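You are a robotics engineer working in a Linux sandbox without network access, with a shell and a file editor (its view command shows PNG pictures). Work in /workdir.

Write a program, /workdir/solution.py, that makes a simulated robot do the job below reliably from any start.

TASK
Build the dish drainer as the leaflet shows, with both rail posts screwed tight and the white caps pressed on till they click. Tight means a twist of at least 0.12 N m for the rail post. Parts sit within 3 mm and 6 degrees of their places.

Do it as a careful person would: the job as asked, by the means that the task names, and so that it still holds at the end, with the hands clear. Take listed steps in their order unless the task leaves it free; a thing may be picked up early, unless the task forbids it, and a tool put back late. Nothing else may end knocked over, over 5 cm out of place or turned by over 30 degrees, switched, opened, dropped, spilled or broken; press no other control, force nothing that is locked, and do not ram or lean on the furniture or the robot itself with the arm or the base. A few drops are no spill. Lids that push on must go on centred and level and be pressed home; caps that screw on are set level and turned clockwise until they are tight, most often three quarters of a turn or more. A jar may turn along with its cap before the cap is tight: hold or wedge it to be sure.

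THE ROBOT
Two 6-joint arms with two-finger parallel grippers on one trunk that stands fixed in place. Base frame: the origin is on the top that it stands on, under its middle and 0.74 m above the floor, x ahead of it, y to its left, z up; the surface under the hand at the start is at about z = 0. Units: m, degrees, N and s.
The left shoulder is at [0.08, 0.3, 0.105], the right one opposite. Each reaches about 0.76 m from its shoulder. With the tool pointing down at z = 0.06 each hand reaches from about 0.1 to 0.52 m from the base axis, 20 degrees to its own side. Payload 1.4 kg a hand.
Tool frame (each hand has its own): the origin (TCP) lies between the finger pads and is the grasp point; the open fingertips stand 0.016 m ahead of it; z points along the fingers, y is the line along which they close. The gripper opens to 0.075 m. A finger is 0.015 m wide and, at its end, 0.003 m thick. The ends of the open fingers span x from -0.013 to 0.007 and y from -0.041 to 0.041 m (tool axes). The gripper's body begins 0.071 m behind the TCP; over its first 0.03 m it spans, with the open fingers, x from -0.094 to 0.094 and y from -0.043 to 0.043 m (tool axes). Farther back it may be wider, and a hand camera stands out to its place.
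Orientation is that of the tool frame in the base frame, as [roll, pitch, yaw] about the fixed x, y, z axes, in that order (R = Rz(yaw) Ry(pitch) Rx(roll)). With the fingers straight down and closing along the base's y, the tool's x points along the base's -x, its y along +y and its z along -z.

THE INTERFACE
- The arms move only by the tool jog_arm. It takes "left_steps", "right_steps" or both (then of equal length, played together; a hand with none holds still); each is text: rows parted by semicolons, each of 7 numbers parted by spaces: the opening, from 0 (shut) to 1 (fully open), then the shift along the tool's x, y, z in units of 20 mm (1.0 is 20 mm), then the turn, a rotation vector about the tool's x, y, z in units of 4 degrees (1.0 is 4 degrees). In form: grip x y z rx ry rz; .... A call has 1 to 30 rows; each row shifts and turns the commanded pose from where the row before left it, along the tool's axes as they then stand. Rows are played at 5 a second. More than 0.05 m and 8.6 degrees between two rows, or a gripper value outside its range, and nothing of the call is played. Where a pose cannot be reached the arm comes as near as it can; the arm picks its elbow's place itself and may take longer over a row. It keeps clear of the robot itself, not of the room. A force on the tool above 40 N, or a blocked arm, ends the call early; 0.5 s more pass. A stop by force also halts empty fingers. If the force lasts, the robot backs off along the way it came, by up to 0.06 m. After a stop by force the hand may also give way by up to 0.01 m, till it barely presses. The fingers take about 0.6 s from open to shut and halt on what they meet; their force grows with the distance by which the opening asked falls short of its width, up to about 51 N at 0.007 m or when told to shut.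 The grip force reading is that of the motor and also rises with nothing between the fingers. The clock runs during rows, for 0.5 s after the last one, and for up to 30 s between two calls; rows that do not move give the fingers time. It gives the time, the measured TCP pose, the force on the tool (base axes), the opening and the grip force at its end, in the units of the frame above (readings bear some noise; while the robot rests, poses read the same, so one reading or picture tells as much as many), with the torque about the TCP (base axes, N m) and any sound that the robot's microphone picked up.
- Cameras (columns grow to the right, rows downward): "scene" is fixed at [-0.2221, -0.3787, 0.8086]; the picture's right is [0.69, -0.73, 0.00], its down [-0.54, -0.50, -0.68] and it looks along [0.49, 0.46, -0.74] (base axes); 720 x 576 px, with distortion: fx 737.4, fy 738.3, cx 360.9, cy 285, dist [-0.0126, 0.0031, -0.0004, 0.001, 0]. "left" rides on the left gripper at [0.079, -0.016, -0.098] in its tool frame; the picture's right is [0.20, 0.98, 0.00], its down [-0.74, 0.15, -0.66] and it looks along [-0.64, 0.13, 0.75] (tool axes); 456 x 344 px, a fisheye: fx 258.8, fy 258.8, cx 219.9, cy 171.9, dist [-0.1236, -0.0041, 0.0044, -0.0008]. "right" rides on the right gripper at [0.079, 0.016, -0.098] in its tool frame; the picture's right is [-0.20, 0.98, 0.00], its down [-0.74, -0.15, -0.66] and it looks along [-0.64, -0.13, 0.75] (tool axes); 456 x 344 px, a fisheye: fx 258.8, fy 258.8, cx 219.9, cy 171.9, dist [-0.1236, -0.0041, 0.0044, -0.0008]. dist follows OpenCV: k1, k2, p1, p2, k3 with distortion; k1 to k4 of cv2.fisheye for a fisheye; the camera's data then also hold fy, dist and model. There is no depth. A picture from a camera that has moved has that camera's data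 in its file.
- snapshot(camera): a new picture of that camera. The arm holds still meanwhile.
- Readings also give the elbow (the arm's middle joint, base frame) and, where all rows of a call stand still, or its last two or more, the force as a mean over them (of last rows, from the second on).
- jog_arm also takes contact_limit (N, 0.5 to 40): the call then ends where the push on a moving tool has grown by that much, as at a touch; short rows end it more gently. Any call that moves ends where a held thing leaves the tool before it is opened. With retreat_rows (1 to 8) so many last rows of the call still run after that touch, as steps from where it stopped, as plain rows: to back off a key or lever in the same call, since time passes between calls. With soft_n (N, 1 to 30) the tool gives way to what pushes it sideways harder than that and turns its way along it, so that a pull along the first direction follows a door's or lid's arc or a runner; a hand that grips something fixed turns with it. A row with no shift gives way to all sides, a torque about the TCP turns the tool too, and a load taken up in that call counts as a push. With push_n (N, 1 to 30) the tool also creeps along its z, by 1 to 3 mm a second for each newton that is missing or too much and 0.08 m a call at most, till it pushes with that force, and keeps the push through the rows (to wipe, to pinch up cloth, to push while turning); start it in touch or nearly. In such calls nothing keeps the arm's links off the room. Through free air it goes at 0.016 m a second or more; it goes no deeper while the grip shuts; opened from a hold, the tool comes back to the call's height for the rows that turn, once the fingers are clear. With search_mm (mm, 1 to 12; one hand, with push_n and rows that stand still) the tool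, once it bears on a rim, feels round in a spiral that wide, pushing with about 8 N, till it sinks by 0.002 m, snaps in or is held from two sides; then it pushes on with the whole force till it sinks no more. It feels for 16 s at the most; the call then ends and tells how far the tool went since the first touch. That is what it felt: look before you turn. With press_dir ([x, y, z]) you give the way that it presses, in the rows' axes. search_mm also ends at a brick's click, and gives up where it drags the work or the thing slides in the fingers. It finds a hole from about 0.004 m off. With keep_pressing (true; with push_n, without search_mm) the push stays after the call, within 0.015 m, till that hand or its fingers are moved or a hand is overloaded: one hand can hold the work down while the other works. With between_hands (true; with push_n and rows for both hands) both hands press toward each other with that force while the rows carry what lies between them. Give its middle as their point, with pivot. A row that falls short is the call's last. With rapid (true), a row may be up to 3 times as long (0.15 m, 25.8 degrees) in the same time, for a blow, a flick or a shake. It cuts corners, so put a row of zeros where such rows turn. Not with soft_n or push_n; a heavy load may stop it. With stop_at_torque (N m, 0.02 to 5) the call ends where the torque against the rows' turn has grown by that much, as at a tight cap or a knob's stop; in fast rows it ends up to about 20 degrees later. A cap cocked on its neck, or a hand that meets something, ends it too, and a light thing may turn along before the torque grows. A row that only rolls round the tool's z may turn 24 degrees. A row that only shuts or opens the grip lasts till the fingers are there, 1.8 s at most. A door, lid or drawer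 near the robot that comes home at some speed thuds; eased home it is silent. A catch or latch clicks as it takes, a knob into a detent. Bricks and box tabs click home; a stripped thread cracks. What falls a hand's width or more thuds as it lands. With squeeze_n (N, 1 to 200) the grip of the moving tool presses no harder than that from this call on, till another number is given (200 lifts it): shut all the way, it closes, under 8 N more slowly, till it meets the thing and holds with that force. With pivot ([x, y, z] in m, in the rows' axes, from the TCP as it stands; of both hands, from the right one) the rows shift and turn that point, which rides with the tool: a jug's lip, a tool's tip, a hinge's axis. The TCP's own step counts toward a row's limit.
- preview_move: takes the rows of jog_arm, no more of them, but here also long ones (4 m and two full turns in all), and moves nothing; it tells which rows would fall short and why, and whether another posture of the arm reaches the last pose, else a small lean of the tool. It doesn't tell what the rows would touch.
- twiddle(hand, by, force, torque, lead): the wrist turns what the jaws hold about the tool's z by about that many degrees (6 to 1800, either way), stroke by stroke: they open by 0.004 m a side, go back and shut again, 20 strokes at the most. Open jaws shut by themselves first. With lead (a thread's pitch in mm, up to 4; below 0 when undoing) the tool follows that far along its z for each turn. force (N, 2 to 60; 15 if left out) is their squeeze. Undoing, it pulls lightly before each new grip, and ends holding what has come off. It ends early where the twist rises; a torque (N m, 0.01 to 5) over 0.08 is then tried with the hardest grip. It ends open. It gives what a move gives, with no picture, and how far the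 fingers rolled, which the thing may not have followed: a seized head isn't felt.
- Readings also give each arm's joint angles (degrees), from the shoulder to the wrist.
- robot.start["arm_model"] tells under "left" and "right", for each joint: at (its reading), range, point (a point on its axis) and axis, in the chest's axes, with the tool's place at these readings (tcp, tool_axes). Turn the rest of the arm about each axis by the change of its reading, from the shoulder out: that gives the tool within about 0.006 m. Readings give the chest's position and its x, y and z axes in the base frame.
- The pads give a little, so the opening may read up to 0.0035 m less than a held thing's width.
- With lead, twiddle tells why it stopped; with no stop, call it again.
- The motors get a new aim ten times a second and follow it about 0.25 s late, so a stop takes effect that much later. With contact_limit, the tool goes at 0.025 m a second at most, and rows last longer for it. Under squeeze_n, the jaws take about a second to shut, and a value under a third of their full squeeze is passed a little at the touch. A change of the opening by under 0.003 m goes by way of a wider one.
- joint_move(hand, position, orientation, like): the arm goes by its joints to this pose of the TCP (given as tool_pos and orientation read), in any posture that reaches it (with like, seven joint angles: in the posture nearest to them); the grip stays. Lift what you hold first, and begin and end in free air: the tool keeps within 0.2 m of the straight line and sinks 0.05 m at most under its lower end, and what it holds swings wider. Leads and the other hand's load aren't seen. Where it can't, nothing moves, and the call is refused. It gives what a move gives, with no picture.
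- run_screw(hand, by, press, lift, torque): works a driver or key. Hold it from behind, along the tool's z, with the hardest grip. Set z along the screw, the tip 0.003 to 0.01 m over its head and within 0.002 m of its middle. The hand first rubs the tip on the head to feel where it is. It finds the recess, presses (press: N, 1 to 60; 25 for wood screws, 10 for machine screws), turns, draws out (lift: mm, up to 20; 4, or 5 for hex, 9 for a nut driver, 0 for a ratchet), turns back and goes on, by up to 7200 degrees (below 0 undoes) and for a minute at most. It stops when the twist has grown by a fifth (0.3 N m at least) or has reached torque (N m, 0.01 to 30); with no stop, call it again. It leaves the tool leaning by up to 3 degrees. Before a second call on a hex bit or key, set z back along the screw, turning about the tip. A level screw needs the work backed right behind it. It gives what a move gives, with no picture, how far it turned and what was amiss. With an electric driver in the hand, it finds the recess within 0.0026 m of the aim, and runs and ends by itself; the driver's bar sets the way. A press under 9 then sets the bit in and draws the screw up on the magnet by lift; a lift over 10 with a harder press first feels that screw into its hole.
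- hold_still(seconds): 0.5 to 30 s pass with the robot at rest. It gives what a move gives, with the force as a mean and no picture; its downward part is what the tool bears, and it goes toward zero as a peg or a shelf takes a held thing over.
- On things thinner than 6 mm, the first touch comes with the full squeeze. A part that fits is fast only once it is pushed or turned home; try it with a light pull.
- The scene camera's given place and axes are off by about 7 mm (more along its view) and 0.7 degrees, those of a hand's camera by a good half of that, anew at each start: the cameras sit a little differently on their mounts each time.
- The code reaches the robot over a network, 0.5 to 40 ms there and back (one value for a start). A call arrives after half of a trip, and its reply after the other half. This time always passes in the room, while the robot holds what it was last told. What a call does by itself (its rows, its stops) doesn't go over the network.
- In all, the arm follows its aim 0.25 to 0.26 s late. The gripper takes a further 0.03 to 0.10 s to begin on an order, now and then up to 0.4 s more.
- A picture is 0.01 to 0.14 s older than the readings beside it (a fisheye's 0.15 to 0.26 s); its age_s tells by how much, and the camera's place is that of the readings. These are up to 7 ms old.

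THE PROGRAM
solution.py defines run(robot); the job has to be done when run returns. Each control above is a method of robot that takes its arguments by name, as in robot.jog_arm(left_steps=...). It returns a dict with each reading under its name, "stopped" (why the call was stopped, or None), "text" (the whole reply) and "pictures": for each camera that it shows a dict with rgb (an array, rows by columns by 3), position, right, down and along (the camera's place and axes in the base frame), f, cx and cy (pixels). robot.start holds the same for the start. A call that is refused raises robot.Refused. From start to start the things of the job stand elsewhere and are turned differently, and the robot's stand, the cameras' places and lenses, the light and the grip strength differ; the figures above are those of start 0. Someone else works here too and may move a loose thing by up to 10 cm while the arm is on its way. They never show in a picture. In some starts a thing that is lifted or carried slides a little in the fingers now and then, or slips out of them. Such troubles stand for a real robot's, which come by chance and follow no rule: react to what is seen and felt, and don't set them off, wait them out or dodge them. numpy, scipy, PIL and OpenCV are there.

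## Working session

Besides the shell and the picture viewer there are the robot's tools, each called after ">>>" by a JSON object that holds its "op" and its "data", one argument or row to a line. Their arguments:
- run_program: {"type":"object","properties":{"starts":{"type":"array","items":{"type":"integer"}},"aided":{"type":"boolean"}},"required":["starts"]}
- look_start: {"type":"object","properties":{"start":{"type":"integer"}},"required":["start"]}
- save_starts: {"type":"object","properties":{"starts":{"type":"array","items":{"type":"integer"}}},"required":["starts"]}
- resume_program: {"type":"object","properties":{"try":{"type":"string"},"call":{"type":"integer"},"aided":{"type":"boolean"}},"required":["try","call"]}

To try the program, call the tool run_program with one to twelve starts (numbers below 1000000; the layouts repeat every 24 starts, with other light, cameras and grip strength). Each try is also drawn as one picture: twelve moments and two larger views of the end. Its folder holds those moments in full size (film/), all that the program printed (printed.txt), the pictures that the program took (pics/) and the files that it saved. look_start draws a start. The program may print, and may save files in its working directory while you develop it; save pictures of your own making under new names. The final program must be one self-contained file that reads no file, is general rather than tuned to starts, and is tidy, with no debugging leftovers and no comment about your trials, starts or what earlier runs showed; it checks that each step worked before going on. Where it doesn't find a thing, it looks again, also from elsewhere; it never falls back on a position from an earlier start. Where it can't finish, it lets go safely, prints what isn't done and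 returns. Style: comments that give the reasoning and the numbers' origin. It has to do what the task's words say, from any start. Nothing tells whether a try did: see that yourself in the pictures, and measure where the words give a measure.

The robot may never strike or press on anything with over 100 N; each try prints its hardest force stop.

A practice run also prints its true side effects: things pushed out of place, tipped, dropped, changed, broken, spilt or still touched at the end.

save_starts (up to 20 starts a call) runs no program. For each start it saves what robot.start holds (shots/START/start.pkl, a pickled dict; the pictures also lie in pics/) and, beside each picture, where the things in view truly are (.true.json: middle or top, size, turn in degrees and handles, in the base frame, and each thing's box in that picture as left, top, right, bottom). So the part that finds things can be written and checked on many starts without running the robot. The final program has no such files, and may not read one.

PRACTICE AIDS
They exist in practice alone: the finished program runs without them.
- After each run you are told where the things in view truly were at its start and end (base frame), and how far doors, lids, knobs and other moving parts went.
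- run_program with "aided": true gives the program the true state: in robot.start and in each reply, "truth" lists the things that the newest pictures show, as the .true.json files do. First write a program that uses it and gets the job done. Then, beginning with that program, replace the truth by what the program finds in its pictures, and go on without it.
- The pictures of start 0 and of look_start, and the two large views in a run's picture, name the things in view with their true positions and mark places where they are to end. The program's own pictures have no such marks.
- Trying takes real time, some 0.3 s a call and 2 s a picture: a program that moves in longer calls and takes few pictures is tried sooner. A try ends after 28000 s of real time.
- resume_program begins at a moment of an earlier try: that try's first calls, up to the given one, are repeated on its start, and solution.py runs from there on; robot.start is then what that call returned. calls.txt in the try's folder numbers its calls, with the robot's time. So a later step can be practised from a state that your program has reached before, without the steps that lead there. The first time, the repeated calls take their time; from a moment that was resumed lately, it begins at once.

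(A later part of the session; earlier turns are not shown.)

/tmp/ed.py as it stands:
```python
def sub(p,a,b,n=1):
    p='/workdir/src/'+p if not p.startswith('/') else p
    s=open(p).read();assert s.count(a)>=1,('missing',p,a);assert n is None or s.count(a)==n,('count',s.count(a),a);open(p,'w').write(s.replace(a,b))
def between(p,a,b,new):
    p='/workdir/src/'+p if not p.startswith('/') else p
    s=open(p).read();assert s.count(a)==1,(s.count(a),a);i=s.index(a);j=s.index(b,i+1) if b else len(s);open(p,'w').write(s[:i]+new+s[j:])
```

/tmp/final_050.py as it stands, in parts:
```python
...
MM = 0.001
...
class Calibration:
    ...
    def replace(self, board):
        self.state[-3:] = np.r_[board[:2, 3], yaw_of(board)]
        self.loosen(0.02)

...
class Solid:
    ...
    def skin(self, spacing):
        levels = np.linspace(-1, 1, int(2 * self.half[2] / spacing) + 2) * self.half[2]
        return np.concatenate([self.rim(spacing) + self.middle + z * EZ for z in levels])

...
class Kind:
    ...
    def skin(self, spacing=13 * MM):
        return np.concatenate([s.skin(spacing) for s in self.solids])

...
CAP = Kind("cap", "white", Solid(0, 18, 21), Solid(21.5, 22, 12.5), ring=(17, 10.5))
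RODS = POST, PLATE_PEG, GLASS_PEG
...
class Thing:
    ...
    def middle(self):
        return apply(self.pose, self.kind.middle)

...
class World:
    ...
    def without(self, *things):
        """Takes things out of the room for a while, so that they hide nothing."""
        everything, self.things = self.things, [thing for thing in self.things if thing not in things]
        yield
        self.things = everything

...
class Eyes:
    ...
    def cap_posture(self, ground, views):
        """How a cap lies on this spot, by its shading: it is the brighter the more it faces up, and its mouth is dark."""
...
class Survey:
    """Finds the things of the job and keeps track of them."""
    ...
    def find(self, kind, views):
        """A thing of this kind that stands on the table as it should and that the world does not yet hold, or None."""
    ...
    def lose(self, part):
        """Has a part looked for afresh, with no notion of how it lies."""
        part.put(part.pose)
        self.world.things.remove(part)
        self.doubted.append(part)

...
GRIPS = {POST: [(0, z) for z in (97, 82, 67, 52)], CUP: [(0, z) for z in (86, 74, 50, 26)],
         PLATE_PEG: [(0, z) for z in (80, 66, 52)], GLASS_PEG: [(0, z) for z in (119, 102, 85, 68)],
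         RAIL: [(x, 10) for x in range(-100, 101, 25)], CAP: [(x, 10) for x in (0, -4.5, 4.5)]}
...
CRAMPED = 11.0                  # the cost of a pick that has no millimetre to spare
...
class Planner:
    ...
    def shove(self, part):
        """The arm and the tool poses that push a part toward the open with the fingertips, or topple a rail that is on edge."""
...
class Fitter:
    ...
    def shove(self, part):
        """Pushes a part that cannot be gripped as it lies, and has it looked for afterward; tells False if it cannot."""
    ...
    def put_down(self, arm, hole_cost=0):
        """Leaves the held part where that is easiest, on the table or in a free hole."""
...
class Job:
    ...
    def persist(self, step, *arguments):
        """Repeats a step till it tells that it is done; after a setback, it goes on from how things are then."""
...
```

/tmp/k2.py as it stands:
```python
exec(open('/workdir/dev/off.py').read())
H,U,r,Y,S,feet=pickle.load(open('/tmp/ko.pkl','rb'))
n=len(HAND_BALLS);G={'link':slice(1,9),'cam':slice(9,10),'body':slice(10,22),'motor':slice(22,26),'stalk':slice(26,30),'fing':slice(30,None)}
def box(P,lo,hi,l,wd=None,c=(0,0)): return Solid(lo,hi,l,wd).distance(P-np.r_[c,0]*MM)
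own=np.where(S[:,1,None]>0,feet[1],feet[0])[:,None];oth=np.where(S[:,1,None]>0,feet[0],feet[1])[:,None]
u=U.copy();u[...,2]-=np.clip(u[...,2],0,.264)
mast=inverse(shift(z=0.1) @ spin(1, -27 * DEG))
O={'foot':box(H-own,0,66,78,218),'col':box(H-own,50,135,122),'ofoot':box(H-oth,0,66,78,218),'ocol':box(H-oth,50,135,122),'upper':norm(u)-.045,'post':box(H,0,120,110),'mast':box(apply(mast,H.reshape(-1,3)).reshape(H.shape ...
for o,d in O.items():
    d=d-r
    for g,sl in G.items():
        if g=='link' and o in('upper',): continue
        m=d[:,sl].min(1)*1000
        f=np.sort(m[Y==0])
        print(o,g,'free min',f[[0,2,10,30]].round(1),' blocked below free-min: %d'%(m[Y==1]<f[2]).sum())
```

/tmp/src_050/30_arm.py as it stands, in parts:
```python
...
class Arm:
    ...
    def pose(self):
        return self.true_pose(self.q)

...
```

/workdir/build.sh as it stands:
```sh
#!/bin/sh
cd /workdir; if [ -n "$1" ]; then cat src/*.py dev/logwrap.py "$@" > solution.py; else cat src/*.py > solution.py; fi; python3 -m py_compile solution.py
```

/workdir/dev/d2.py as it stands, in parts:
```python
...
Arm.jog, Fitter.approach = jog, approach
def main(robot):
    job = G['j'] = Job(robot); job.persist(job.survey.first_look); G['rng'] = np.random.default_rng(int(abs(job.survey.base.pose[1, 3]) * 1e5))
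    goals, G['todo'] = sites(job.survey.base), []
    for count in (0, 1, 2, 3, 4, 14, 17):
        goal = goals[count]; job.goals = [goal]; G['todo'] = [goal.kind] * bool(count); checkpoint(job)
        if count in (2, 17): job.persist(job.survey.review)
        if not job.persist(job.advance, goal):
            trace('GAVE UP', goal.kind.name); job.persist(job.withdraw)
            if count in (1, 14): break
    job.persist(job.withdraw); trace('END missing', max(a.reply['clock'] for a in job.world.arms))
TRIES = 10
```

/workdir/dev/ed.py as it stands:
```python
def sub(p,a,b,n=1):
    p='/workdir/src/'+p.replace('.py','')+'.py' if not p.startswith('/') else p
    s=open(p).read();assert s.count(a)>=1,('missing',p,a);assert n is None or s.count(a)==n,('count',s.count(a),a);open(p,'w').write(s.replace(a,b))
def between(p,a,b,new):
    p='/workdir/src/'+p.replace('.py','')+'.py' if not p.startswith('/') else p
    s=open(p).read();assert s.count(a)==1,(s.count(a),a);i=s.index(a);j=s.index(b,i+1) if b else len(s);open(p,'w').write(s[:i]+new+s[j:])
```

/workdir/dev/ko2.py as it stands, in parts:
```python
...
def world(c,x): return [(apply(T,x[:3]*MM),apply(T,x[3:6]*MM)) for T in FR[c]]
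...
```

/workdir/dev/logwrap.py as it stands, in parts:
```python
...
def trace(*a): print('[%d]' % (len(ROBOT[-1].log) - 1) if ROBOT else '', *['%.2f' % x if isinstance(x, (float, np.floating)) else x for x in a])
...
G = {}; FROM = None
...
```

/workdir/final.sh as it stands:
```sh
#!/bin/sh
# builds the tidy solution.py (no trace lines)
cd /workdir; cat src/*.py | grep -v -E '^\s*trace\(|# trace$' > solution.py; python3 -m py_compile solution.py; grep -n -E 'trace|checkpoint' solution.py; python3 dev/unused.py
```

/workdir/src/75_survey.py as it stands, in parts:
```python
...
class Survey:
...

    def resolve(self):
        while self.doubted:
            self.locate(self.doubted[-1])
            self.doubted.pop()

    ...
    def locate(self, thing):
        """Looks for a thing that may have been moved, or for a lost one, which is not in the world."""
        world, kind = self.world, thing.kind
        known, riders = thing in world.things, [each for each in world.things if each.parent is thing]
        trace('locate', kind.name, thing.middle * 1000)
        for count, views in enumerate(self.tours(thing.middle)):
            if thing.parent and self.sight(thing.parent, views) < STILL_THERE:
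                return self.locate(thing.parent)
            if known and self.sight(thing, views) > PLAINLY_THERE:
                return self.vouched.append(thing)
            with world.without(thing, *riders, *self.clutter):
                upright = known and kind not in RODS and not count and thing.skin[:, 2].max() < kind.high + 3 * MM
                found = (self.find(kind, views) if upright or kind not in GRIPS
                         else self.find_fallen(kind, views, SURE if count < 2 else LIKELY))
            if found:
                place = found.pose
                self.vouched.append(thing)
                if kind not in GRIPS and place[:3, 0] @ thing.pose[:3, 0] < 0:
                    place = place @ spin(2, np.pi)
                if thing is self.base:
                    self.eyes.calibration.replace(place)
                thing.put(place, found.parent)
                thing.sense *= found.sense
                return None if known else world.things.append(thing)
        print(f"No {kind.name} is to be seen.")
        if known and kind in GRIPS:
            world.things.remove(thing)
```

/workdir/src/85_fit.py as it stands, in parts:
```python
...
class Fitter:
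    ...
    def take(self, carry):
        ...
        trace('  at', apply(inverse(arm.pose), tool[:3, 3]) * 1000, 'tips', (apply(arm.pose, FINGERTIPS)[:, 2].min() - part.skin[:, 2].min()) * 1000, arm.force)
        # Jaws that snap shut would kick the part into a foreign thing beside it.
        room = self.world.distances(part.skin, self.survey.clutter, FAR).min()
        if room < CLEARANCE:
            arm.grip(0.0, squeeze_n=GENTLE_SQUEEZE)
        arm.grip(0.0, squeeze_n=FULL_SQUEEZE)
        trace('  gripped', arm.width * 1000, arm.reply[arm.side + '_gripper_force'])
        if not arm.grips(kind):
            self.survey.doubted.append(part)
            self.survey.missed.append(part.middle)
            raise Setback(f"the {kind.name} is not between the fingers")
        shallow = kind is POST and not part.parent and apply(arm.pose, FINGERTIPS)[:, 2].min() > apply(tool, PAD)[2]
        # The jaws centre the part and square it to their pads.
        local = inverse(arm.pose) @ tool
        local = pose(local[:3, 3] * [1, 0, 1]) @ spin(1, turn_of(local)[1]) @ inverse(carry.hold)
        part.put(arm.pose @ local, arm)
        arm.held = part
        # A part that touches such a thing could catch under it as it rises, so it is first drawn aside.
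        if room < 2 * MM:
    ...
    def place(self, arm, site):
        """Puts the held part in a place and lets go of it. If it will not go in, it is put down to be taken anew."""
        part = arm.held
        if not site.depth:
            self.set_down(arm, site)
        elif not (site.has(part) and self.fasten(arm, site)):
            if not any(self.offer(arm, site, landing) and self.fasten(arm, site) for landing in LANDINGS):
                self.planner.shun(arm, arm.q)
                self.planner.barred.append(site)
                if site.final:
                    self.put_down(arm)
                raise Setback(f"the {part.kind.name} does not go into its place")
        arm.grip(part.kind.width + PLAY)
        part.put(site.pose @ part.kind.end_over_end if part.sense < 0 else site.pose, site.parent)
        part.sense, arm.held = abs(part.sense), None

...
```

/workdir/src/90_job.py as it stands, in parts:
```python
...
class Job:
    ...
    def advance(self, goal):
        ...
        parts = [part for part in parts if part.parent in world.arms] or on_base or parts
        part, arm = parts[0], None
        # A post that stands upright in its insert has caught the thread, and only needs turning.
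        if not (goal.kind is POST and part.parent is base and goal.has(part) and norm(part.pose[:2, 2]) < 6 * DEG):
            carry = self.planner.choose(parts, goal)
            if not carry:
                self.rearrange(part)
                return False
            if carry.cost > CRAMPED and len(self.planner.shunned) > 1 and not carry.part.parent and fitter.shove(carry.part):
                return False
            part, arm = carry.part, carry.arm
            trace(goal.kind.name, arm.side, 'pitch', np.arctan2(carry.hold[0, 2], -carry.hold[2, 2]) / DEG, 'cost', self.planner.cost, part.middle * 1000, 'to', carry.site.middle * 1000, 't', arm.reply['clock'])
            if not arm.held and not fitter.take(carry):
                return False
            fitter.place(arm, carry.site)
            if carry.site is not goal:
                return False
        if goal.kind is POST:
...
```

```bash
cd /workdir && tail -qn1 runs/042_*/out.txt runs/031_*/out.txt | tr '\n' ';'; echo; grep -n "def grips" -A5 src/30_arm.py; python3 - <<'E'
exec(open('dev/ed.py').read())
sub('75_survey','''                upright = known and kind not in RODS and not count and thing.skin[:, 2].max() < kind.high + 3 * MM
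                found = (self.find(kind, views) if upright or kind not in GRIPS
''','''                found = (self.find(kind, views) if (upright and not count) or kind not in GRIPS
''')
sub('75_survey','''        trace('locate', kind.name, thing.middle * 1000)
''','''        upright = known and kind not in RODS and thing.pose[2, 2] > 0.9 and thing.skin[:, 2].max() < kind.high + 3 * MM
        trace('locate', kind.name, thing.middle * 1000)
''')
sub('75_survey','''    def resolve(self):
''','''    def distrust(self, part):
        """Has a part looked at again after a failure; a cap afresh, since its outline is much the same however it lies."""
        if part.kind is CAP:
            self.lose(part)
        else:
            self.doubted.append(part)

    def resolve(self):
''')
sub('85_fit','''            self.survey.doubted.append(part)
            self.survey.missed.append(part.middle)
''','''            self.survey.distrust(part)
            self.survey.missed.append(part.middle)
''')
sub('85_fit','''                    self.put_down(arm)
                raise Setback''','''                    self.put_down(arm)
                    self.survey.distrust(part)
                raise Setback''')
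sub('90_job','''            if carry.cost > CRAMPED and len(self.planner.shunned) > 1 and not carry.part.parent and fitter.shove(carry.part):
''','''            # After two failures in a cramped spot, or two missed grips, the part is first pushed toward the open.
            stuck = (carry.cost > CRAMPED and len(self.planner.shunned) > 1) or len(self.survey.missed) % 3 == 2
            if stuck and not carry.part.parent and fitter.shove(carry.part):
''')
s=open('dev/d2.py').read()
s=s.replace("for count in (0, 1, 2, 3, 4, 14, 17):","for count in (14, 15, 16, 17, 18, 19):").replace("[goal.kind] * bool(count)","[goal.kind] * (count > 16)").replace("if count in (2, 17): job.persist(job.survey.review)","if time.time() - t0 > 620: break").replace("def main(robot):\n","def main(robot):\n    t0 = G['t0'] = time.time()\n").replace("TRIES = 10","TRIES = 8")
s+='''
_sight, _regroup = Survey.sight, Job.regroup
def sight(s, thing, views):
    out = _sight(s, thing, views)
    if thing.kind is CAP and len(views) == 1 and not thing.parent:
        ground = np.r_[thing.middle[:2], thing.skin[:, 2].min()]
        with s.world.without(thing): trace('  CLOSE', thing.pose[:3, 2], s.eyes.cap_posture(ground, views)[:3, 2])
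    return out
def regroup(job):
    if time.time() - G['t0'] > 780: raise RuntimeError('time')
    _regroup(job)
Survey.sight, Job.regroup = sight, regroup
'''
open('dev/d3.py','w').write(s)
E
./build.sh dev/d3.py; python3 -c "import solution"
```

```text
real 2881 cpu 363;real 2301 cpu 145;real 2214 cpu 60;real 2185 cpu 75;real 2231 cpu 61;real 2242 cpu 67;real 2308 cpu 74;real 2148 cpu 63;real 2205 cpu 67;real 2183 cpu 64;real 2154 cpu 62;real 2677 cpu 120;real 2293 cpu 219;real 3335 cpu 450;real 1775 cpu 137;real 2084 cpu 96;real 2825 cpu 259;real 2426 cpu 160;real 1864 cpu 97;real 1783 cpu 75;real 2991 cpu 126;real 1862 cpu 120;real 508 cpu 23;real 1812 cpu 152;
183:    def grips(self, kind):
184-        """Whether the shut jaws stand as far apart as such a thing is wide; the pads give by about 1.5 mm."""
185-        return abs(self.width + 1.5 * MM - kind.width) < 3 * MM
186-
187-    def rows(self, path, opening=None):
188-        """The jog rows that lead the aim through these joint angles, one row for each unless it is too long."""
```

```bash
cd /workdir; diff -r /tmp/src_050 src; sed -i 's/> 620: break/> 760: break/; s/> 780: raise/> 960: raise/; s/for count in (14, 15, 16, 17, 18, 19):/for count in (14, 17, 15, 18, 16, 19):/' dev/d3.py; grep -n "760\|960\|for count" dev/d3.py; grep -n "def sites" -A16 src/50_parts.py; ./build.sh dev/d3.py; python3 -c "import solution"
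```

```text
diff -r /tmp/src_050/75_survey.py src/75_survey.py
256a257,263
>     def distrust(self, part):
>         """Has a part looked at again after a failure; a cap afresh, since its outline is much the same however it lies."""
>         if part.kind is CAP:
>             self.lose(part)
>         else:
>             self.doubted.append(part)
> 
273a281
>         upright = known and kind not in RODS and thing.pose[2, 2] > 0.9 and thing.skin[:, 2].max() < kind.high + 3 * MM
281,282c289
<                 upright = known and kind not in RODS and not count and thing.skin[:, 2].max() < kind.high + 3 * MM
<                 found = (self.find(kind, views) if upright or kind not in GRIPS
---
>                 found = (self.find(kind, views) if (upright and not count) or kind not in GRIPS
diff -r /tmp/src_050/85_fit.py src/85_fit.py
56c56
<             self.survey.doubted.append(part)
---
>             self.survey.distrust(part)
300a301
>                     self.survey.distrust(part)
diff -r /tmp/src_050/90_job.py src/90_job.py
68c68,70
<             if carry.cost > CRAMPED and len(self.planner.shunned) > 1 and not carry.part.parent and fitter.shove(carry.part):
---
>             # After two failures in a cramped spot, or two missed grips, the part is first pushed toward the open.
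>             stuck = (carry.cost > CRAMPED and len(self.planner.shunned) > 1) or len(self.survey.missed) % 3 == 2
>             if stuck and not carry.part.parent and fitter.shove(carry.part):
23:    for count in (14, 17, 15, 18, 16, 19):
25:        if time.time() - t0 > 760: break
40:    if time.time() - G['t0'] > 960: raise RuntimeError('time')
172:def sites(stand):
173-    """The places in a holder, or those on the base in the leaflet's order.
174-
175-    Within a step of the leaflet, the order keeps what is already fitted out of the hand's way.
176-    """
177-    def ordered(holes, direction):
178-        return [HOLES[k] for k in sorted(holes, key=lambda k: apply(stand.pose, HOLES[k]) @ direction)]
179-
180-    if stand.kind is not BASE:
181-        return [Site(kind, stand.pose @ pose(np.array(at) * MM), stand, stand.kind.high - at[2] * MM - kind.low)
182-                for kind, at in SLOTS[stand.kind]]
183-    steps = [(POST, ordered(POST_HOLES, -EY), 0, -POST.low),
184-             (RAIL, [HOLES[POST_HOLES].mean(0)], 2 * POST.half[2], POST.high - 2 * POST.half[2]),
185-             (CUP, [RECESS], -CUP_DEPTH, CUP_DEPTH),
186-             (PLATE_PEG, ordered(BACK_ROW, EY) + ordered(FRONT_ROW, EY), -PEG_DEPTH, PEG_DEPTH),
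187-             (GLASS_PEG, ordered(GLASS_HOLES, -EX), -PEG_DEPTH, PEG_DEPTH),
188-             (CAP, ordered(GLASS_HOLES, -EX), GLASS_PEG.high - PEG_DEPTH - CAP_DEPTH, CAP_DEPTH)]
```

```bash
cd /workdir && ls -d runs/05* | tail -2 && grep -c "CLOSE" solution.py
```

```text
runs/050_start1022
runs/050_start1023
3
```

```bash
cd /workdir && sed -i 's/> 760: break/> 680: break/; s/> 960: raise/> 880: raise/' dev/d3.py && ./build.sh dev/d3.py && python3 -c "import solution"
```

```text
(no output)
```

>>> {"op": "run_program", "data": {
  "starts": [13,1,6,9,14,3],
  "aided": true
}}

```text
start 13: the program ran to its end; ended at 699 s after 341 calls; force stops 0; side effects: none; picture: runs/051_start13/film.png
truly, at the start (base frame, m): drainer base middle [0.317, 0.069, 0.014], turned 90.0 degrees; plate peg middle [0.208, 0.341, 0.054], turned -90.0 degrees; plate peg middle [0.253, 0.341, 0.054], turned -90.0 degrees; plate peg middle [0.298, 0.341, 0.054], turned -90.0 degrees; plate peg middle [0.343, 0.342, 0.054], turned -90.0 degrees; plate peg middle [0.388, 0.342, 0.054], turned -90.0 degrees; plate peg middle [0.208, 0.287, 0.054], turned -90.0 degrees; plate peg middle [0.253, 0.287, 0.054], turned -90.0 degrees; plate peg middle [0.298, 0.287, 0.054], turned -90.0 degrees; plate peg middle [0.343, 0.288, 0.054], turned -90.0 degrees; plate peg middle [0.388, 0.288, 0.054], turned -90.0 degrees; glass peg middle [0.278, -0.169, 0.074], turned -96.0 degrees; glass peg middle [0.327, -0.174, 0.074], turned -96.0 degrees; glass peg middle [0.377, -0.179, 0.074], turned -96.0 degrees; cloth rail middle [0.076, 0.153, 0.008], turned 159.0 degrees; cutlery cup middle [0.146, -0.014, 0.05], turned 62.0 degrees
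truly, at the end (base frame, m): drainer base middle [0.315, 0.068, 0.014], turned 90.0 degrees; plate peg middle [0.208, 0.341, 0.054], turned -90.0 degrees; plate peg middle [0.253, 0.341, 0.054], turned -90.0 degrees; plate peg middle [0.298, 0.341, 0.054], turned -90.0 degrees; plate peg middle [0.343, 0.342, 0.054], turned -90.0 degrees; plate peg middle [0.388, 0.342, 0.054], turned -90.0 degrees; plate peg middle [0.208, 0.287, 0.054], turned -90.0 degrees; plate peg middle [0.253, 0.287, 0.054], turned -90.0 degrees; plate peg middle [0.298, 0.287, 0.054], turned -90.0 degrees; plate peg middle [0.343, 0.288, 0.054], turned -90.0 degrees; plate peg middle [0.388, 0.288, 0.054], turned -90.0 degrees; glass peg middle [0.376, 0.198, 0.078], turned -53.0 degrees; glass peg middle [0.375, 0.133, 0.078], turned -13.0 degrees; glass peg middle [0.301, 0.134, 0.078], turned 13.0 degrees; cloth rail middle [0.076, 0.153, 0.008], turned 159.0 degrees; cutlery cup middle [0.146, -0.014, 0.05], turned 62.0 degrees

start 1: the program ran to its end; ended at 906 s after 433 calls; force stops 0; side effects: dd tip1 is still touched; dd block b is still touched; picture: runs/051_start1/film.png
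truly, at the start (base frame, m): drainer base middle [0.372, 0.199, 0.014], turned -85.0 degrees; plate peg middle [0.248, 0.473, 0.054], turned -89.0 degrees; plate peg middle [0.293, 0.474, 0.054], turned -89.0 degrees; plate peg middle [0.338, 0.475, 0.054], turned -89.0 degrees; plate peg middle [0.383, 0.476, 0.054], turned -89.0 degrees; plate peg middle [0.428, 0.477, 0.054], turned -89.0 degrees; plate peg middle [0.249, 0.419, 0.054], turned -89.0 degrees; plate peg middle [0.294, 0.42, 0.054], turned -89.0 degrees; plate peg middle [0.339, 0.421, 0.054], turned -89.0 degrees; plate peg middle [0.384, 0.422, 0.054], turned -89.0 degrees; plate peg middle [0.429, 0.423, 0.054], turned -89.0 degrees; glass peg middle [0.325, -0.023, 0.074], turned -88.0 degrees; glass peg middle [0.375, -0.021, 0.074], turned -88.0 degrees; glass peg middle [0.424, -0.019, 0.074], turned -88.0 degrees; cloth rail middle [0.202, 0.26, 0.008], turned -77.0 degrees; cutlery cup middle [0.206, -0.058, 0.05], turned -136.0 degrees
truly, at the end (base frame, m): drainer base middle [0.37, 0.199, 0.014], turned -86.0 degrees; plate peg middle [0.248, 0.473, 0.054], turned -89.0 degrees; plate peg middle [0.293, 0.474, 0.054], turned -89.0 degrees; plate peg middle [0.338, 0.475, 0.054], turned -89.0 degrees; plate peg middle [0.383, 0.476, 0.054], turned -89.0 degrees; plate peg middle [0.428, 0.477, 0.054], turned -89.0 degrees; plate peg middle [0.249, 0.419, 0.054], turned -89.0 degrees; plate peg middle [0.294, 0.42, 0.054], turned -89.0 degrees; plate peg middle [0.339, 0.421, 0.054], turned -89.0 degrees; plate peg middle [0.384, 0.422, 0.054], turned -89.0 degrees; plate peg middle [0.429, 0.423, 0.054], turned -89.0 degrees; glass peg middle [0.39, 0.135, 0.078], turned -53.0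 degrees; glass peg middle [0.32, 0.065, 0.078], turned -96.0 degrees; glass peg middle [0.315, 0.13, 0.078], turned -56.0 degrees; cloth rail middle [0.202, 0.26, 0.008], turned -77.0 degrees; cutlery cup middle [0.206, -0.058, 0.05], turned -136.0 degrees

start 6: the program ran to its end; ended at 727 s after 363 calls; force stops 0; side effects: none; picture: runs/051_start6/film.png
truly, at the start (base frame, m): drainer base middle [0.333, 0.087, 0.014], turned -90.0 degrees; plate peg middle [0.28, 0.403, 0.054], turned -91.0 degrees; plate peg middle [0.325, 0.401, 0.054], turned -91.0 degrees; plate peg middle [0.37, 0.4, 0.054], turned -91.0 degrees; plate peg middle [0.415, 0.399, 0.054], turned -91.0 degrees; plate peg middle [0.279, 0.349, 0.054], turned -91.0 degrees; plate peg middle [0.324, 0.348, 0.054], turned -91.0 degrees; plate peg middle [0.369, 0.346, 0.054], turned -91.0 degrees; plate peg middle [0.414, 0.345, 0.054], turned -91.0 degrees; plate peg middle [0.459, 0.344, 0.054], turned -91.0 degrees; glass peg middle [0.289, -0.116, 0.074], turned -90.0 degrees; glass peg middle [0.339, -0.116, 0.074], turned -90.0 degrees; glass peg middle [0.389, -0.116, 0.074], turned -90.0 degrees; cloth rail middle [0.083, 0.189, 0.008], turned 170.0 degrees; cutlery cup middle [0.185, -0.22, 0.05], turned -166.0 degrees; peg cap middle [0.451, -0.153, 0.011], turned -173.0 degrees
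truly, at the end (base frame, m): drainer base middle [0.332, 0.087, 0.014], turned -90.0 degrees; plate peg middle [0.325, 0.401, 0.054], turned -91.0 degrees; plate peg middle [0.37, 0.4, 0.054], turned -91.0 degrees; plate peg middle [0.415, 0.399, 0.054], turned -91.0 degrees; plate peg middle [0.46, 0.398, 0.054], turned -91.0 degrees; plate peg middle [0.369, 0.346, 0.054], turned -91.0 degrees; plate peg middle [0.414, 0.345, 0.054], turned -91.0 degrees; plate peg middle [0.459, 0.344, 0.054], turned -91.0 degrees; glass peg middle [0.347, 0.022, 0.078], turned -76.0 degrees; glass peg middle [0.272, 0.023, 0.078], turned -57.0 degrees; glass peg middle [0.388, -0.115, 0.074], turned -90.0 degrees; cloth rail middle [0.083, 0.189, 0.008], turned 170.0 degrees; cutlery cup middle [0.185, -0.22, 0.05], turned -166.0 degrees; peg cap middle [0.368, -0.021, 0.022], turned -49.0 degrees; peg cap middle [0.272, 0.023, 0.144], turned 21.0 degrees; peg cap middle [0.347, 0.022, 0.144], turned 46.0 degrees

start 9: the program ran to its end; ended at 552 s after 276 calls; force stops 0; side effects: none; picture: runs/051_start9/film.png
truly, at the start (base frame, m): drainer base middle [0.368, 0.114, 0.014], turned -93.0 degrees; plate peg middle [0.235, 0.414, 0.054], turned -99.0 degrees; plate peg middle [0.279, 0.407, 0.054], turned -99.0 degrees; plate peg middle [0.324, 0.4, 0.054], turned -99.0 degrees; plate peg middle [0.368, 0.394, 0.054], turned -99.0 degrees; plate peg middle [0.413, 0.387, 0.054], turned -99.0 degrees; plate peg middle [0.226, 0.36, 0.054], turned -99.0 degrees; plate peg middle [0.271, 0.354, 0.054], turned -99.0 degrees; plate peg middle [0.315, 0.347, 0.054], turned -99.0 degrees; plate peg middle [0.36, 0.34, 0.054], turned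 -99.0 degrees; plate peg middle [0.4, 0.338, 0.054], turned -99.0 degrees; glass peg middle [0.336, -0.109, 0.074], turned -92.0 degrees; glass peg middle [0.386, -0.111, 0.074], turned -92.0 degrees; glass peg middle [0.436, -0.113, 0.074], turned -92.0 degrees; cloth rail middle [0.164, 0.099, 0.008], turned -86.0 degrees; cutlery cup middle [0.54, -0.183, 0.05], turned 109.0 degrees
truly, at the end (base frame, m): drainer base middle [0.367, 0.115, 0.014], turned -94.0 degrees; plate peg middle [0.235, 0.414, 0.054], turned -99.0 degrees; plate peg middle [0.279, 0.407, 0.054], turned -99.0 degrees; plate peg middle [0.324, 0.4, 0.054], turned -99.0 degrees; plate peg middle [0.368, 0.394, 0.054], turned -99.0 degrees; plate peg middle [0.413, 0.387, 0.054], turned -99.0 degrees; plate peg middle [0.226, 0.36, 0.054], turned -99.0 degrees; plate peg middle [0.271, 0.354, 0.054], turned -99.0 degrees; plate peg middle [0.315, 0.347, 0.054], turned -99.0 degrees; plate peg middle [0.36, 0.34, 0.054], turned -99.0 degrees; plate peg middle [0.4, 0.338, 0.054], turned -99.0 degrees; glass peg middle [0.378, 0.049, 0.078], turned -79.0 degrees; glass peg middle [0.303, 0.054, 0.078], turned -15.0 degrees; glass peg middle [0.299, -0.011, 0.078], turned -75.0 degrees; cloth rail middle [0.164, 0.099, 0.008], turned -86.0 degrees; cutlery cup middle [0.54, -0.183, 0.05], turned 109.0 degrees

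start 14: the program ran to its end; ended at 596 s after 292 calls; force stops 0; side effects: none; picture: runs/051_start14/film.png
truly, at the start (base frame, m): drainer base middle [0.36, 0.042, 0.014], turned -99.0 degrees; plate peg middle [0.182, 0.348, 0.054], turned -98.0 degrees; plate peg middle [0.227, 0.342, 0.054], turned -98.0 degrees; plate peg middle [0.271, 0.336, 0.054], turned -98.0 degrees; plate peg middle [0.316, 0.33, 0.054], turned -98.0 degrees; plate peg middle [0.361, 0.323, 0.054], turned -98.0 degrees; plate peg middle [0.175, 0.294, 0.054], turned -98.0 degrees; plate peg middle [0.219, 0.288, 0.054], turned -98.0 degrees; plate peg middle [0.264, 0.282, 0.054], turned -98.0 degrees; plate peg middle [0.309, 0.276, 0.054], turned -98.0 degrees; plate peg middle [0.353, 0.27, 0.054], turned -98.0 degrees; glass peg middle [0.349, -0.185, 0.074], turned -89.0 degrees; glass peg middle [0.399, -0.184, 0.074], turned -89.0 degrees; glass peg middle [0.449, -0.183, 0.074], turned -89.0 degrees; cloth rail middle [0.217, 0.073, 0.008], turned -87.0 degrees; cutlery cup middle [0.18, -0.125, 0.05], turned 139.0 degrees
truly, at the end (base frame, m): drainer base middle [0.36, 0.042, 0.014], turned -99.0 degrees; plate peg middle [0.182, 0.348, 0.054], turned -98.0 degrees; plate peg middle [0.227, 0.342, 0.054], turned -98.0 degrees; plate peg middle [0.271, 0.336, 0.054], turned -98.0 degrees; plate peg middle [0.316, 0.33, 0.054], turned -98.0 degrees; plate peg middle [0.361, 0.323, 0.054], turned -98.0 degrees; plate peg middle [0.175, 0.294, 0.054], turned -98.0 degrees; plate peg middle [0.219, 0.288, 0.054], turned -98.0 degrees; plate peg middle [0.264, 0.282, 0.054], turned -98.0 degrees; plate peg middle [0.309, 0.276, 0.054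], turned -98.0 degrees; plate peg middle [0.353, 0.27, 0.054], turned -98.0 degrees; glass peg middle [0.366, -0.025, 0.078], turned 1.0 degrees; glass peg middle [0.291, -0.013, 0.078], turned 3.0 degrees; glass peg middle [0.449, -0.183, 0.074], turned -89.0 degrees; cloth rail middle [0.217, 0.073, 0.008], turned -87.0 degrees; cutlery cup middle [0.18, -0.125, 0.05], turned 139.0 degrees

start 3: the program ran to its end; ended at 563 s after 285 calls; force stops 0; side effects: none; picture: runs/051_start3/film.png
truly, at the start (base frame, m): drainer base middle [0.392, 0.104, 0.014], turned -90.0 degrees; plate peg middle [0.192, 0.424, 0.054], turned -101.0 degrees; plate peg middle [0.236, 0.415, 0.054], turned -101.0 degrees; plate peg middle [0.28, 0.406, 0.054], turned -101.0 degrees; plate peg middle [0.325, 0.397, 0.054], turned -101.0 degrees; plate peg middle [0.369, 0.388, 0.054], turned -101.0 degrees; plate peg middle [0.182, 0.371, 0.054], turned -101.0 degrees; plate peg middle [0.226, 0.362, 0.054], turned -101.0 degrees; plate peg middle [0.27, 0.353, 0.054], turned -101.0 degrees; plate peg middle [0.314, 0.344, 0.054], turned -101.0 degrees; plate peg middle [0.358, 0.335, 0.054], turned -101.0 degrees; glass peg middle [0.301, -0.109, 0.074], turned -105.0 degrees; glass peg middle [0.349, -0.122, 0.074], turned -105.0 degrees; glass peg middle [0.397, -0.135, 0.074], turned -105.0 degrees; cloth rail middle [0.236, 0.156, 0.008], turned -93.0 degrees; cutlery cup middle [0.14, -0.028, 0.05], turned 151.0 degrees
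truly, at the end (base frame, m): drainer base middle [0.389, 0.106, 0.014], turned -91.0 degrees; glass peg middle [0.404, 0.041, 0.078], turned -81.0 degrees; glass peg middle [0.328, -0.023, 0.078], turned -99.0 degrees; glass peg middle [0.328, 0.042, 0.078], turned -108.0 degrees; cloth rail middle [0.236, 0.156, 0.008], turned -93.0 degrees; cutlery cup middle [0.14, -0.028, 0.05], turned 151.0 degrees; peg cap middle [0.328, -0.023, 0.144], turned 82.0 degrees; peg cap middle [0.404, 0.041, 0.144], turned 46.0 degrees; rail post middle [0.301, -0.161, 0.084], turned -104.0 degrees; rail post middle [0.369, -0.178, 0.084], turned -104.0 degrees
```

```bash
cd /workdir && cp /tmp/final_050.py solution.py; for s in 13 1 6 9 14 3; do echo "== $s"; grep -E "DROPPED|Setback|GAVE|END|CLOSE|posture|shove|Error|No cap|pressed.*True|^\[[0-9]+\] cap " runs/051_start$s/out.txt | grep -v "Setback: dropped" | sed -E 's/ +/ /g; s/pressed.*True/CLICK/; s/ t [0-9.]+$//' | cut -c1-110; done
```

```text
== 13
[87] cap left pitch 26.00 cost 3.26 [ 197.92 -138.21 8.97] to [369.75 197.78 142. ]
[90] posture [0.93 0.5 1. 0.9 ]
[90] CLOSE [ 0. -0. 1.] [ 0.98 -0.17 0. ]
[97] DROPPED cap [369.68 135.39 166.47]
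[113] posture [0.91 0.44 1. 0.96]
[130] posture [1. 0.33 1. 0.97]
[130] cap left pitch 26.00 cost 3.14 [355.49 59.34 36.94] to [369.75 197.78 142. ]
[134] posture [1. 0.5 0.99 0.93]
[134] CLOSE [-0. 0. 1.] [0. 0. 1.]
[146] CLICK
[174] cap right pitch 2.00 cost 8.09 [ 1.59 -191.71 8.9 ] to [ 192.2 -204.01 9. ]
[177] posture [1. 0.37 0.95 0.94]
[177] CLOSE [-0. 0. 1.] [0. 0. 1.]
[186] DROPPED cap [ 131.06 -112.51 96.96]
[202] posture [0. 0. 0. 0.]
[202] cap left pitch -22.00 cost 9.45 [ 24.16 -76.19 8.99] to [370.49 131.89 142. ]
[205] posture [1. 0.32 1. 0.95]
[205] CLOSE [-0. -0. 1.] [0. 0. 1.]
[220] CLICK
[250] cap right pitch 2.00 cost 14.59 [ 319.76 -349.11 9.51] to [ 201.09 -134.1 9. ]
[253] posture [0. 0. 0. 0.]
[253] CLOSE [0. 0. 1.] [0. 0. 1.]
Setback: the cap does not show where it was.
[288] posture [0.97 0.39 1. 1. ]
[288] cap left pitch 82.00 cost 7.03 [108.74 -52.72 10.47] to [294.01 132.13 142. ]
[292] posture [0.8 0.29 1. 0.84]
[292] CLOSE [-0.27 -0.96 -0. ] [-0.17 -0.98 0. ]
[301] DROPPED cap [310.82 65.09 173.83]
[317] posture [0.94 0.34 1. 0.97]
[317] cap right pitch 58.00 cost 5.52 [294.37 9.97 38.48] to [294.01 132.13 142. ]
[321] posture [0.94 0.31 1. 0.99]
[321] CLOSE [ 0.71 -0.7 -0. ] [-0.64 0.77 0. ]
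[338] CLICK
[341] END missing 698.60
== 1
[85] cap left pitch 26.00 cost 3.22 [113.64 72.76 9.02] to [383.81 129.48 142. ]
[88] posture [0.88 0.43 1. 0.88]
[88] CLOSE [-0. 0. 1.] [ 0.64 -0.77 0. ]
[95] DROPPED cap [359.59 111.14 176.2 ]
[110] posture [0.75 1. 0.73 0.73]
[129] posture [0.82 1. 0.76 0.75]
[129] cap left pitch 130.00 cost 14.91 [291.95 106.88 41.15] to [128.39 155.31 10.5 ]
[133] posture [0.88 1. 0.79 0.75]
[133] CLOSE [ 0. -0. -1.] [ 0. -0. -1.]
[144] cap left pitch 42.00 cost 3.96 [ 24.48 110.42 9.11] to [383.81 129.48 142. ]
[148] posture [0.85 0.41 1. 0.84]
[148] CLOSE [0. 0. 1.] [ 0.34 -0.94 0. ]
[162] CLICK
[189] cap right pitch 34.00 cost 3.40 [527.99 -97.71 8.89] to [314.03 57.72 142. ]
[193] posture [0.96 0.59 1. 0.94]
[193] CLOSE [-0. -0. 1.] [0.5 0.87 0. ]
[200] DROPPED cap [396.71 14.52 225.38]
[217] posture [0.97 0.34 1. 0.99]
[217] cap left pitch 66.00 cost 5.50 [128.39 155.31 10.5 ] to [314.03 57.72 142. ]
[220] posture [0.94 0.29 1. 0.99]
[220] CLOSE [ 1. -0.06 0. ] [-1. 0. 0.]
[237] CLICK
[267] cap right pitch 114.00 cost 16.01 [501.85 -89.52 10.49] to [165.38 48.73 10.5 ]
[271] posture [0.8 0.39 1. 0.85]
[271] CLOSE [0.8 0.6 0. ] [0.87 0.5 0. ]
[281] DROPPED cap [340.3 39.48 230.52]
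[297] posture [0.95 0.44 1. 0.99]
[314] posture [0.94 0.54 1. 0.99]
[347] posture [0.94 0.54 1. 1. ]
[347] cap right pitch 90.00 cost 20.90 [381.48 13.66 10.46] to [307.49 123.88 142. ]
[351] posture [0.94 0.37 1. 0.98]
[351] CLOSE [0.94 0.34 0. ] [-0.87 -0.5 0. ]
Setback: the cap is not between the fingers.
[374] posture [0.92 0.75 1. 0.99]
[392] posture [0.89 0.76 1. 0.99]
[425] posture [0.9 0.77 1. 0.99]
[425] shove cap 40 right -2.32 [400.53 8.29 24.81] [342.53 8.29 24.81] [-0.34 0.16 -0.93]
[429] posture [0.89 0.88 1. 0.95]
[429] CLOSE [ 0.87 -0.5 0. ] [-0.77 0.64 0. ]
 if time.time() - G['t0'] > 880: raise RuntimeError('time')
RuntimeError: time
== 6
[87] cap left pitch 26.00 cost 3.17 [ 130.23 -115.81 8.93] to [343.27 23.81 142. ]
[90] posture [1. 0.4 0.98 0.98]
[90] CLOSE [-0. 0. 1.] [0. 0. 1.]
[99] DROPPED cap [334.01 10.39 168.62]
[117] posture [1. 0.27 1. 0.99]
[117] cap left pitch 26.00 cost 3.19 [303.49 -45.7 36.98] to [343.27 23.81 142. ]
[121] posture [1. 0.51 1. 0.99]
[121] CLOSE [-0. 0. 1.] [0. 0. 1.]
[133] CLICK
[163] cap right pitch 34.00 cost 3.97 [ 445.79 -151.02 8.83] to [269.19 23.15 142. ]
[166] posture [0.99 0.49 1. 0.96]
[166] CLOSE [-0. -0. 1.] [0. 0. 1.]
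[172] DROPPED cap [297.94 12.29 172.69]
[188] posture [0.94 0.31 1. 0.99]
[205] posture [0.95 0.31 1. 0.97]
[238] posture [0.96 0.32 1. 0.99]
[238] cap right pitch -46.00 cost 7.31 [357.8 -29.48 38.11] to [269.19 23.15 142. ]
[242] posture [0.7 0.33 1. 0.91]
[242] CLOSE [-0.64 -0.77 0. ] [-0.17 0.98 0. ]
Setback: the cap is not between the fingers.
[264] posture [0.89 0.25 1. 0.96]
[282] posture [0.88 0.25 1. 0.99]
[313] posture [0.95 0.49 1. 0.95]
No cap is to be seen.
[313] cap left pitch -30.00 cost 6.16 [61.91 46.67 8.92] to [269.19 23.15 142. ]
[316] posture [1. 0.14 1. 0.98]
[316] CLOSE [ 0. -0. 1.] [0. 0. 1.]
[362] CLICK
 job.persist(job.withdraw); trace('END missing', max(a.reply['clock'] for a in job.world.arms))
 if time.time() - G['t0'] > 880: raise RuntimeError('time')
RuntimeError: time
== 9
[86] cap right pitch 42.00 cost 4.52 [ 93.12 -11.66 9.13] to [370.08 44.82 142. ]
[91] posture [0.94 0.47 1. 0.92]
[91] CLOSE [0. 0. 1.] [ 0.5 -0.87 0. ]
[97] DROPPED cap [193.31 18.95 84.17]
[113] posture [0.98 0.25 1. 0.97]
[113] cap left pitch 26.00 cost 3.15 [166.44 -61.64 9.01] to [370.08 44.82 142. ]
[116] posture [0.88 0.41 1. 0.86]
[116] CLOSE [0. 0. 1.] [ 0.34 -0.94 0. ]
[130] CLICK
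[156] cap left pitch 26.00 cost 3.15 [ 177.4 -170.53 9.03] to [295.43 49.76 142. ]
[160] posture [0.86 0.39 1. 0.89]
[160] CLOSE [-0. 0. 1.] [ 0.77 -0.64 0. ]
[167] DROPPED cap [300.34 42.98 172.26]
[182] posture [0.91 0.83 1. 0.98]
[199] posture [0.88 0.81 1. 0.96]
[234] posture [0.89 0.84 1. 0.95]
[234] cap right pitch 26.00 cost 3.36 [ 228.26 -221.31 9.02] to [295.43 49.76 142. ]
[237] posture [0.89 0.49 1. 0.86]
[237] CLOSE [-0. 0. 1.] [ 1. -0. 0.]
[250] CLICK
[276] END missing 552.50
== 14
[89] cap right pitch 26.00 cost 3.19 [126.27 149.6 9.01] to [355.18 -23.63 142. ]
[92] posture [1. 0.41 0.99 0.98]
[92] CLOSE [-0. 0. 1.] [0. 0. 1.]
[101] DROPPED cap [360.9 -19.86 168.56]
[117] posture [0. 0. 0. 0.]
[135] posture [0.87 1. 0.9 0.85]
[135] shove cap 339 left -4.49 [400.44 -4.33 53.79] [343.71 7.73 53.79] [-0.17 -0.63 -0.75]
[139] posture [0.69 1. 0.65 0.62]
[139] CLOSE [ 0. -0. -1.] [ 0. -0. -1.]
[160] posture [0.97 1. 0.94 0.92]
[160] cap right pitch 138.00 cost 15.53 [329.54 -5.03 41.05] to [158.31 164.96 10.5 ]
[163] posture [0.82 1. 0.69 0.67]
[163] CLOSE [ 0. 0. -1.] [ 0. -0. -1.]
[173] cap right pitch 26.00 cost 3.94 [ 49.05 -142.59 9.1 ] to [355.18 -23.63 142. ]
[177] posture [1. 0.46 0.97 0.97]
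[177] CLOSE [0. 0. 1.] [0. 0. 1.]
[190] CLICK
[214] cap right pitch 26.00 cost 3.17 [ 277.15 -258.58 9.14] to [281.36 -12.15 142. ]
[217] posture [1. 0.43 1. 0.98]
[217] CLOSE [0. 0. 1.] [0. 0. 1.]
[225] DROPPED cap [ 313.32 -154.52 144.61]
[240] posture [0.98 0.28 1. 0.97]
[240] cap right pitch 42.00 cost 4.62 [ 304.8 -211.15 9.06] to [281.36 -12.15 142. ]
[244] posture [0.94 0.38 1. 0.93]
[244] CLOSE [-0. 0. 1.] [-0.77 -0.64 0. ]
[289] CLICK
[292] END missing 596.40
== 3
[91] cap left pitch 26.00 cost 3.24 [101.12 79.61 9.08] to [393.97 42.44 142. ]
[94] posture [0.86 0.43 1. 0.84]
[94] CLOSE [-0. 0. 1.] [ 0.5 -0.87 0. ]
[102] DROPPED cap [252.95 5.4 143.83]
[117] posture [0.84 0.16 1. 0.93]
[133] posture [0.88 0.44 1. 0.92]
[166] posture [0.86 0.43 1. 0.86]
No cap is to be seen.
[166] cap right pitch 42.00 cost 4.09 [ 134.6 -107.82 9.12] to [393.97 42.44 142. ]
[169] posture [0.98 0.42 1. 0.93]
[169] CLOSE [ 0. -0. 1.] [0. 0. 1.]
[185] CLICK
[214] cap left pitch 26.00 cost 3.27 [ 212.58 -159.62 9.1 ] to [319.72 -21.52 142. ]
[217] posture [0.98 0.38 1. 0.95]
[217] CLOSE [0. 0. 1.] [0. 0. 1.]
[223] DROPPED cap [ 202.99 -153.62 180.46]
[239] posture [1. 0.31 1. 0.98]
[239] cap left pitch 26.00 cost 3.27 [ 201.94 -176.68 9. ] to [319.72 -21.52 142. ]
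[243] posture [0.99 0.41 1. 0.95]
[243] CLOSE [0. 0. 1.] [0. 0. 1.]
[257] CLICK
[285] END missing 563.40
```

```bash
cd /workdir && python3 - <<'E'
exec(open('dev/ed.py').read())
sub('75_survey','''        """Has a part looked at again after a failure; a cap afresh, since its outline is much the same however it lies."""
        if part.kind is CAP:
''','''        """Has a part looked at again after a failure.

        A cap's outline is much the same however it lies, so the posture of one that has just been found is judged anew.
        """
        if part.kind is CAP and part in self.vouched:
''')
E
./build.sh dev/k2.py && timeout 200 python3 dev/smoke.py 13 0.05 | tail -2; ./final.sh; python3 -c "import solution"; diff /tmp/final_050.py solution.py; cp solution.py /tmp/final_052.py
```

```text
[] 1214.6999999999991 669 48.26999545097351 Counter()
2437 lines; longest 129 0
1647a1648,1657
>     def distrust(self, part):
>         """Has a part looked at again after a failure.
> 
>         A cap's outline is much the same however it lies, so the posture of one that has just been found is judged anew.
>         """
>         if part.kind is CAP and part in self.vouched:
>             self.lose(part)
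>         else:
>             self.doubted.append(part)
> 
1664a1675
>         upright = known and kind not in RODS and thing.pose[2, 2] > 0.9 and thing.skin[:, 2].max() < kind.high + 3 * MM
1671,1672c1682
<                 upright = known and kind not in RODS and not count and thing.skin[:, 2].max() < kind.high + 3 * MM
<                 found = (self.find(kind, views) if upright or kind not in GRIPS
---
>                 found = (self.find(kind, views) if (upright and not count) or kind not in GRIPS
2001c2011
<             self.survey.doubted.append(part)
---
>             self.survey.distrust(part)
2236a2247
>                     self.survey.distrust(part)
2367c2378,2380
<             if carry.cost > CRAMPED and len(self.planner.shunned) > 1 and not carry.part.parent and fitter.shove(carry.part):
---
>             # After two failures in a cramped spot, or two missed grips, the part is first pushed toward the open.
>             stuck = (carry.cost > CRAMPED and len(self.planner.shunned) > 1) or len(self.survey.missed) % 3 == 2
>             if stuck and not carry.part.parent and fitter.shove(carry.part):
```

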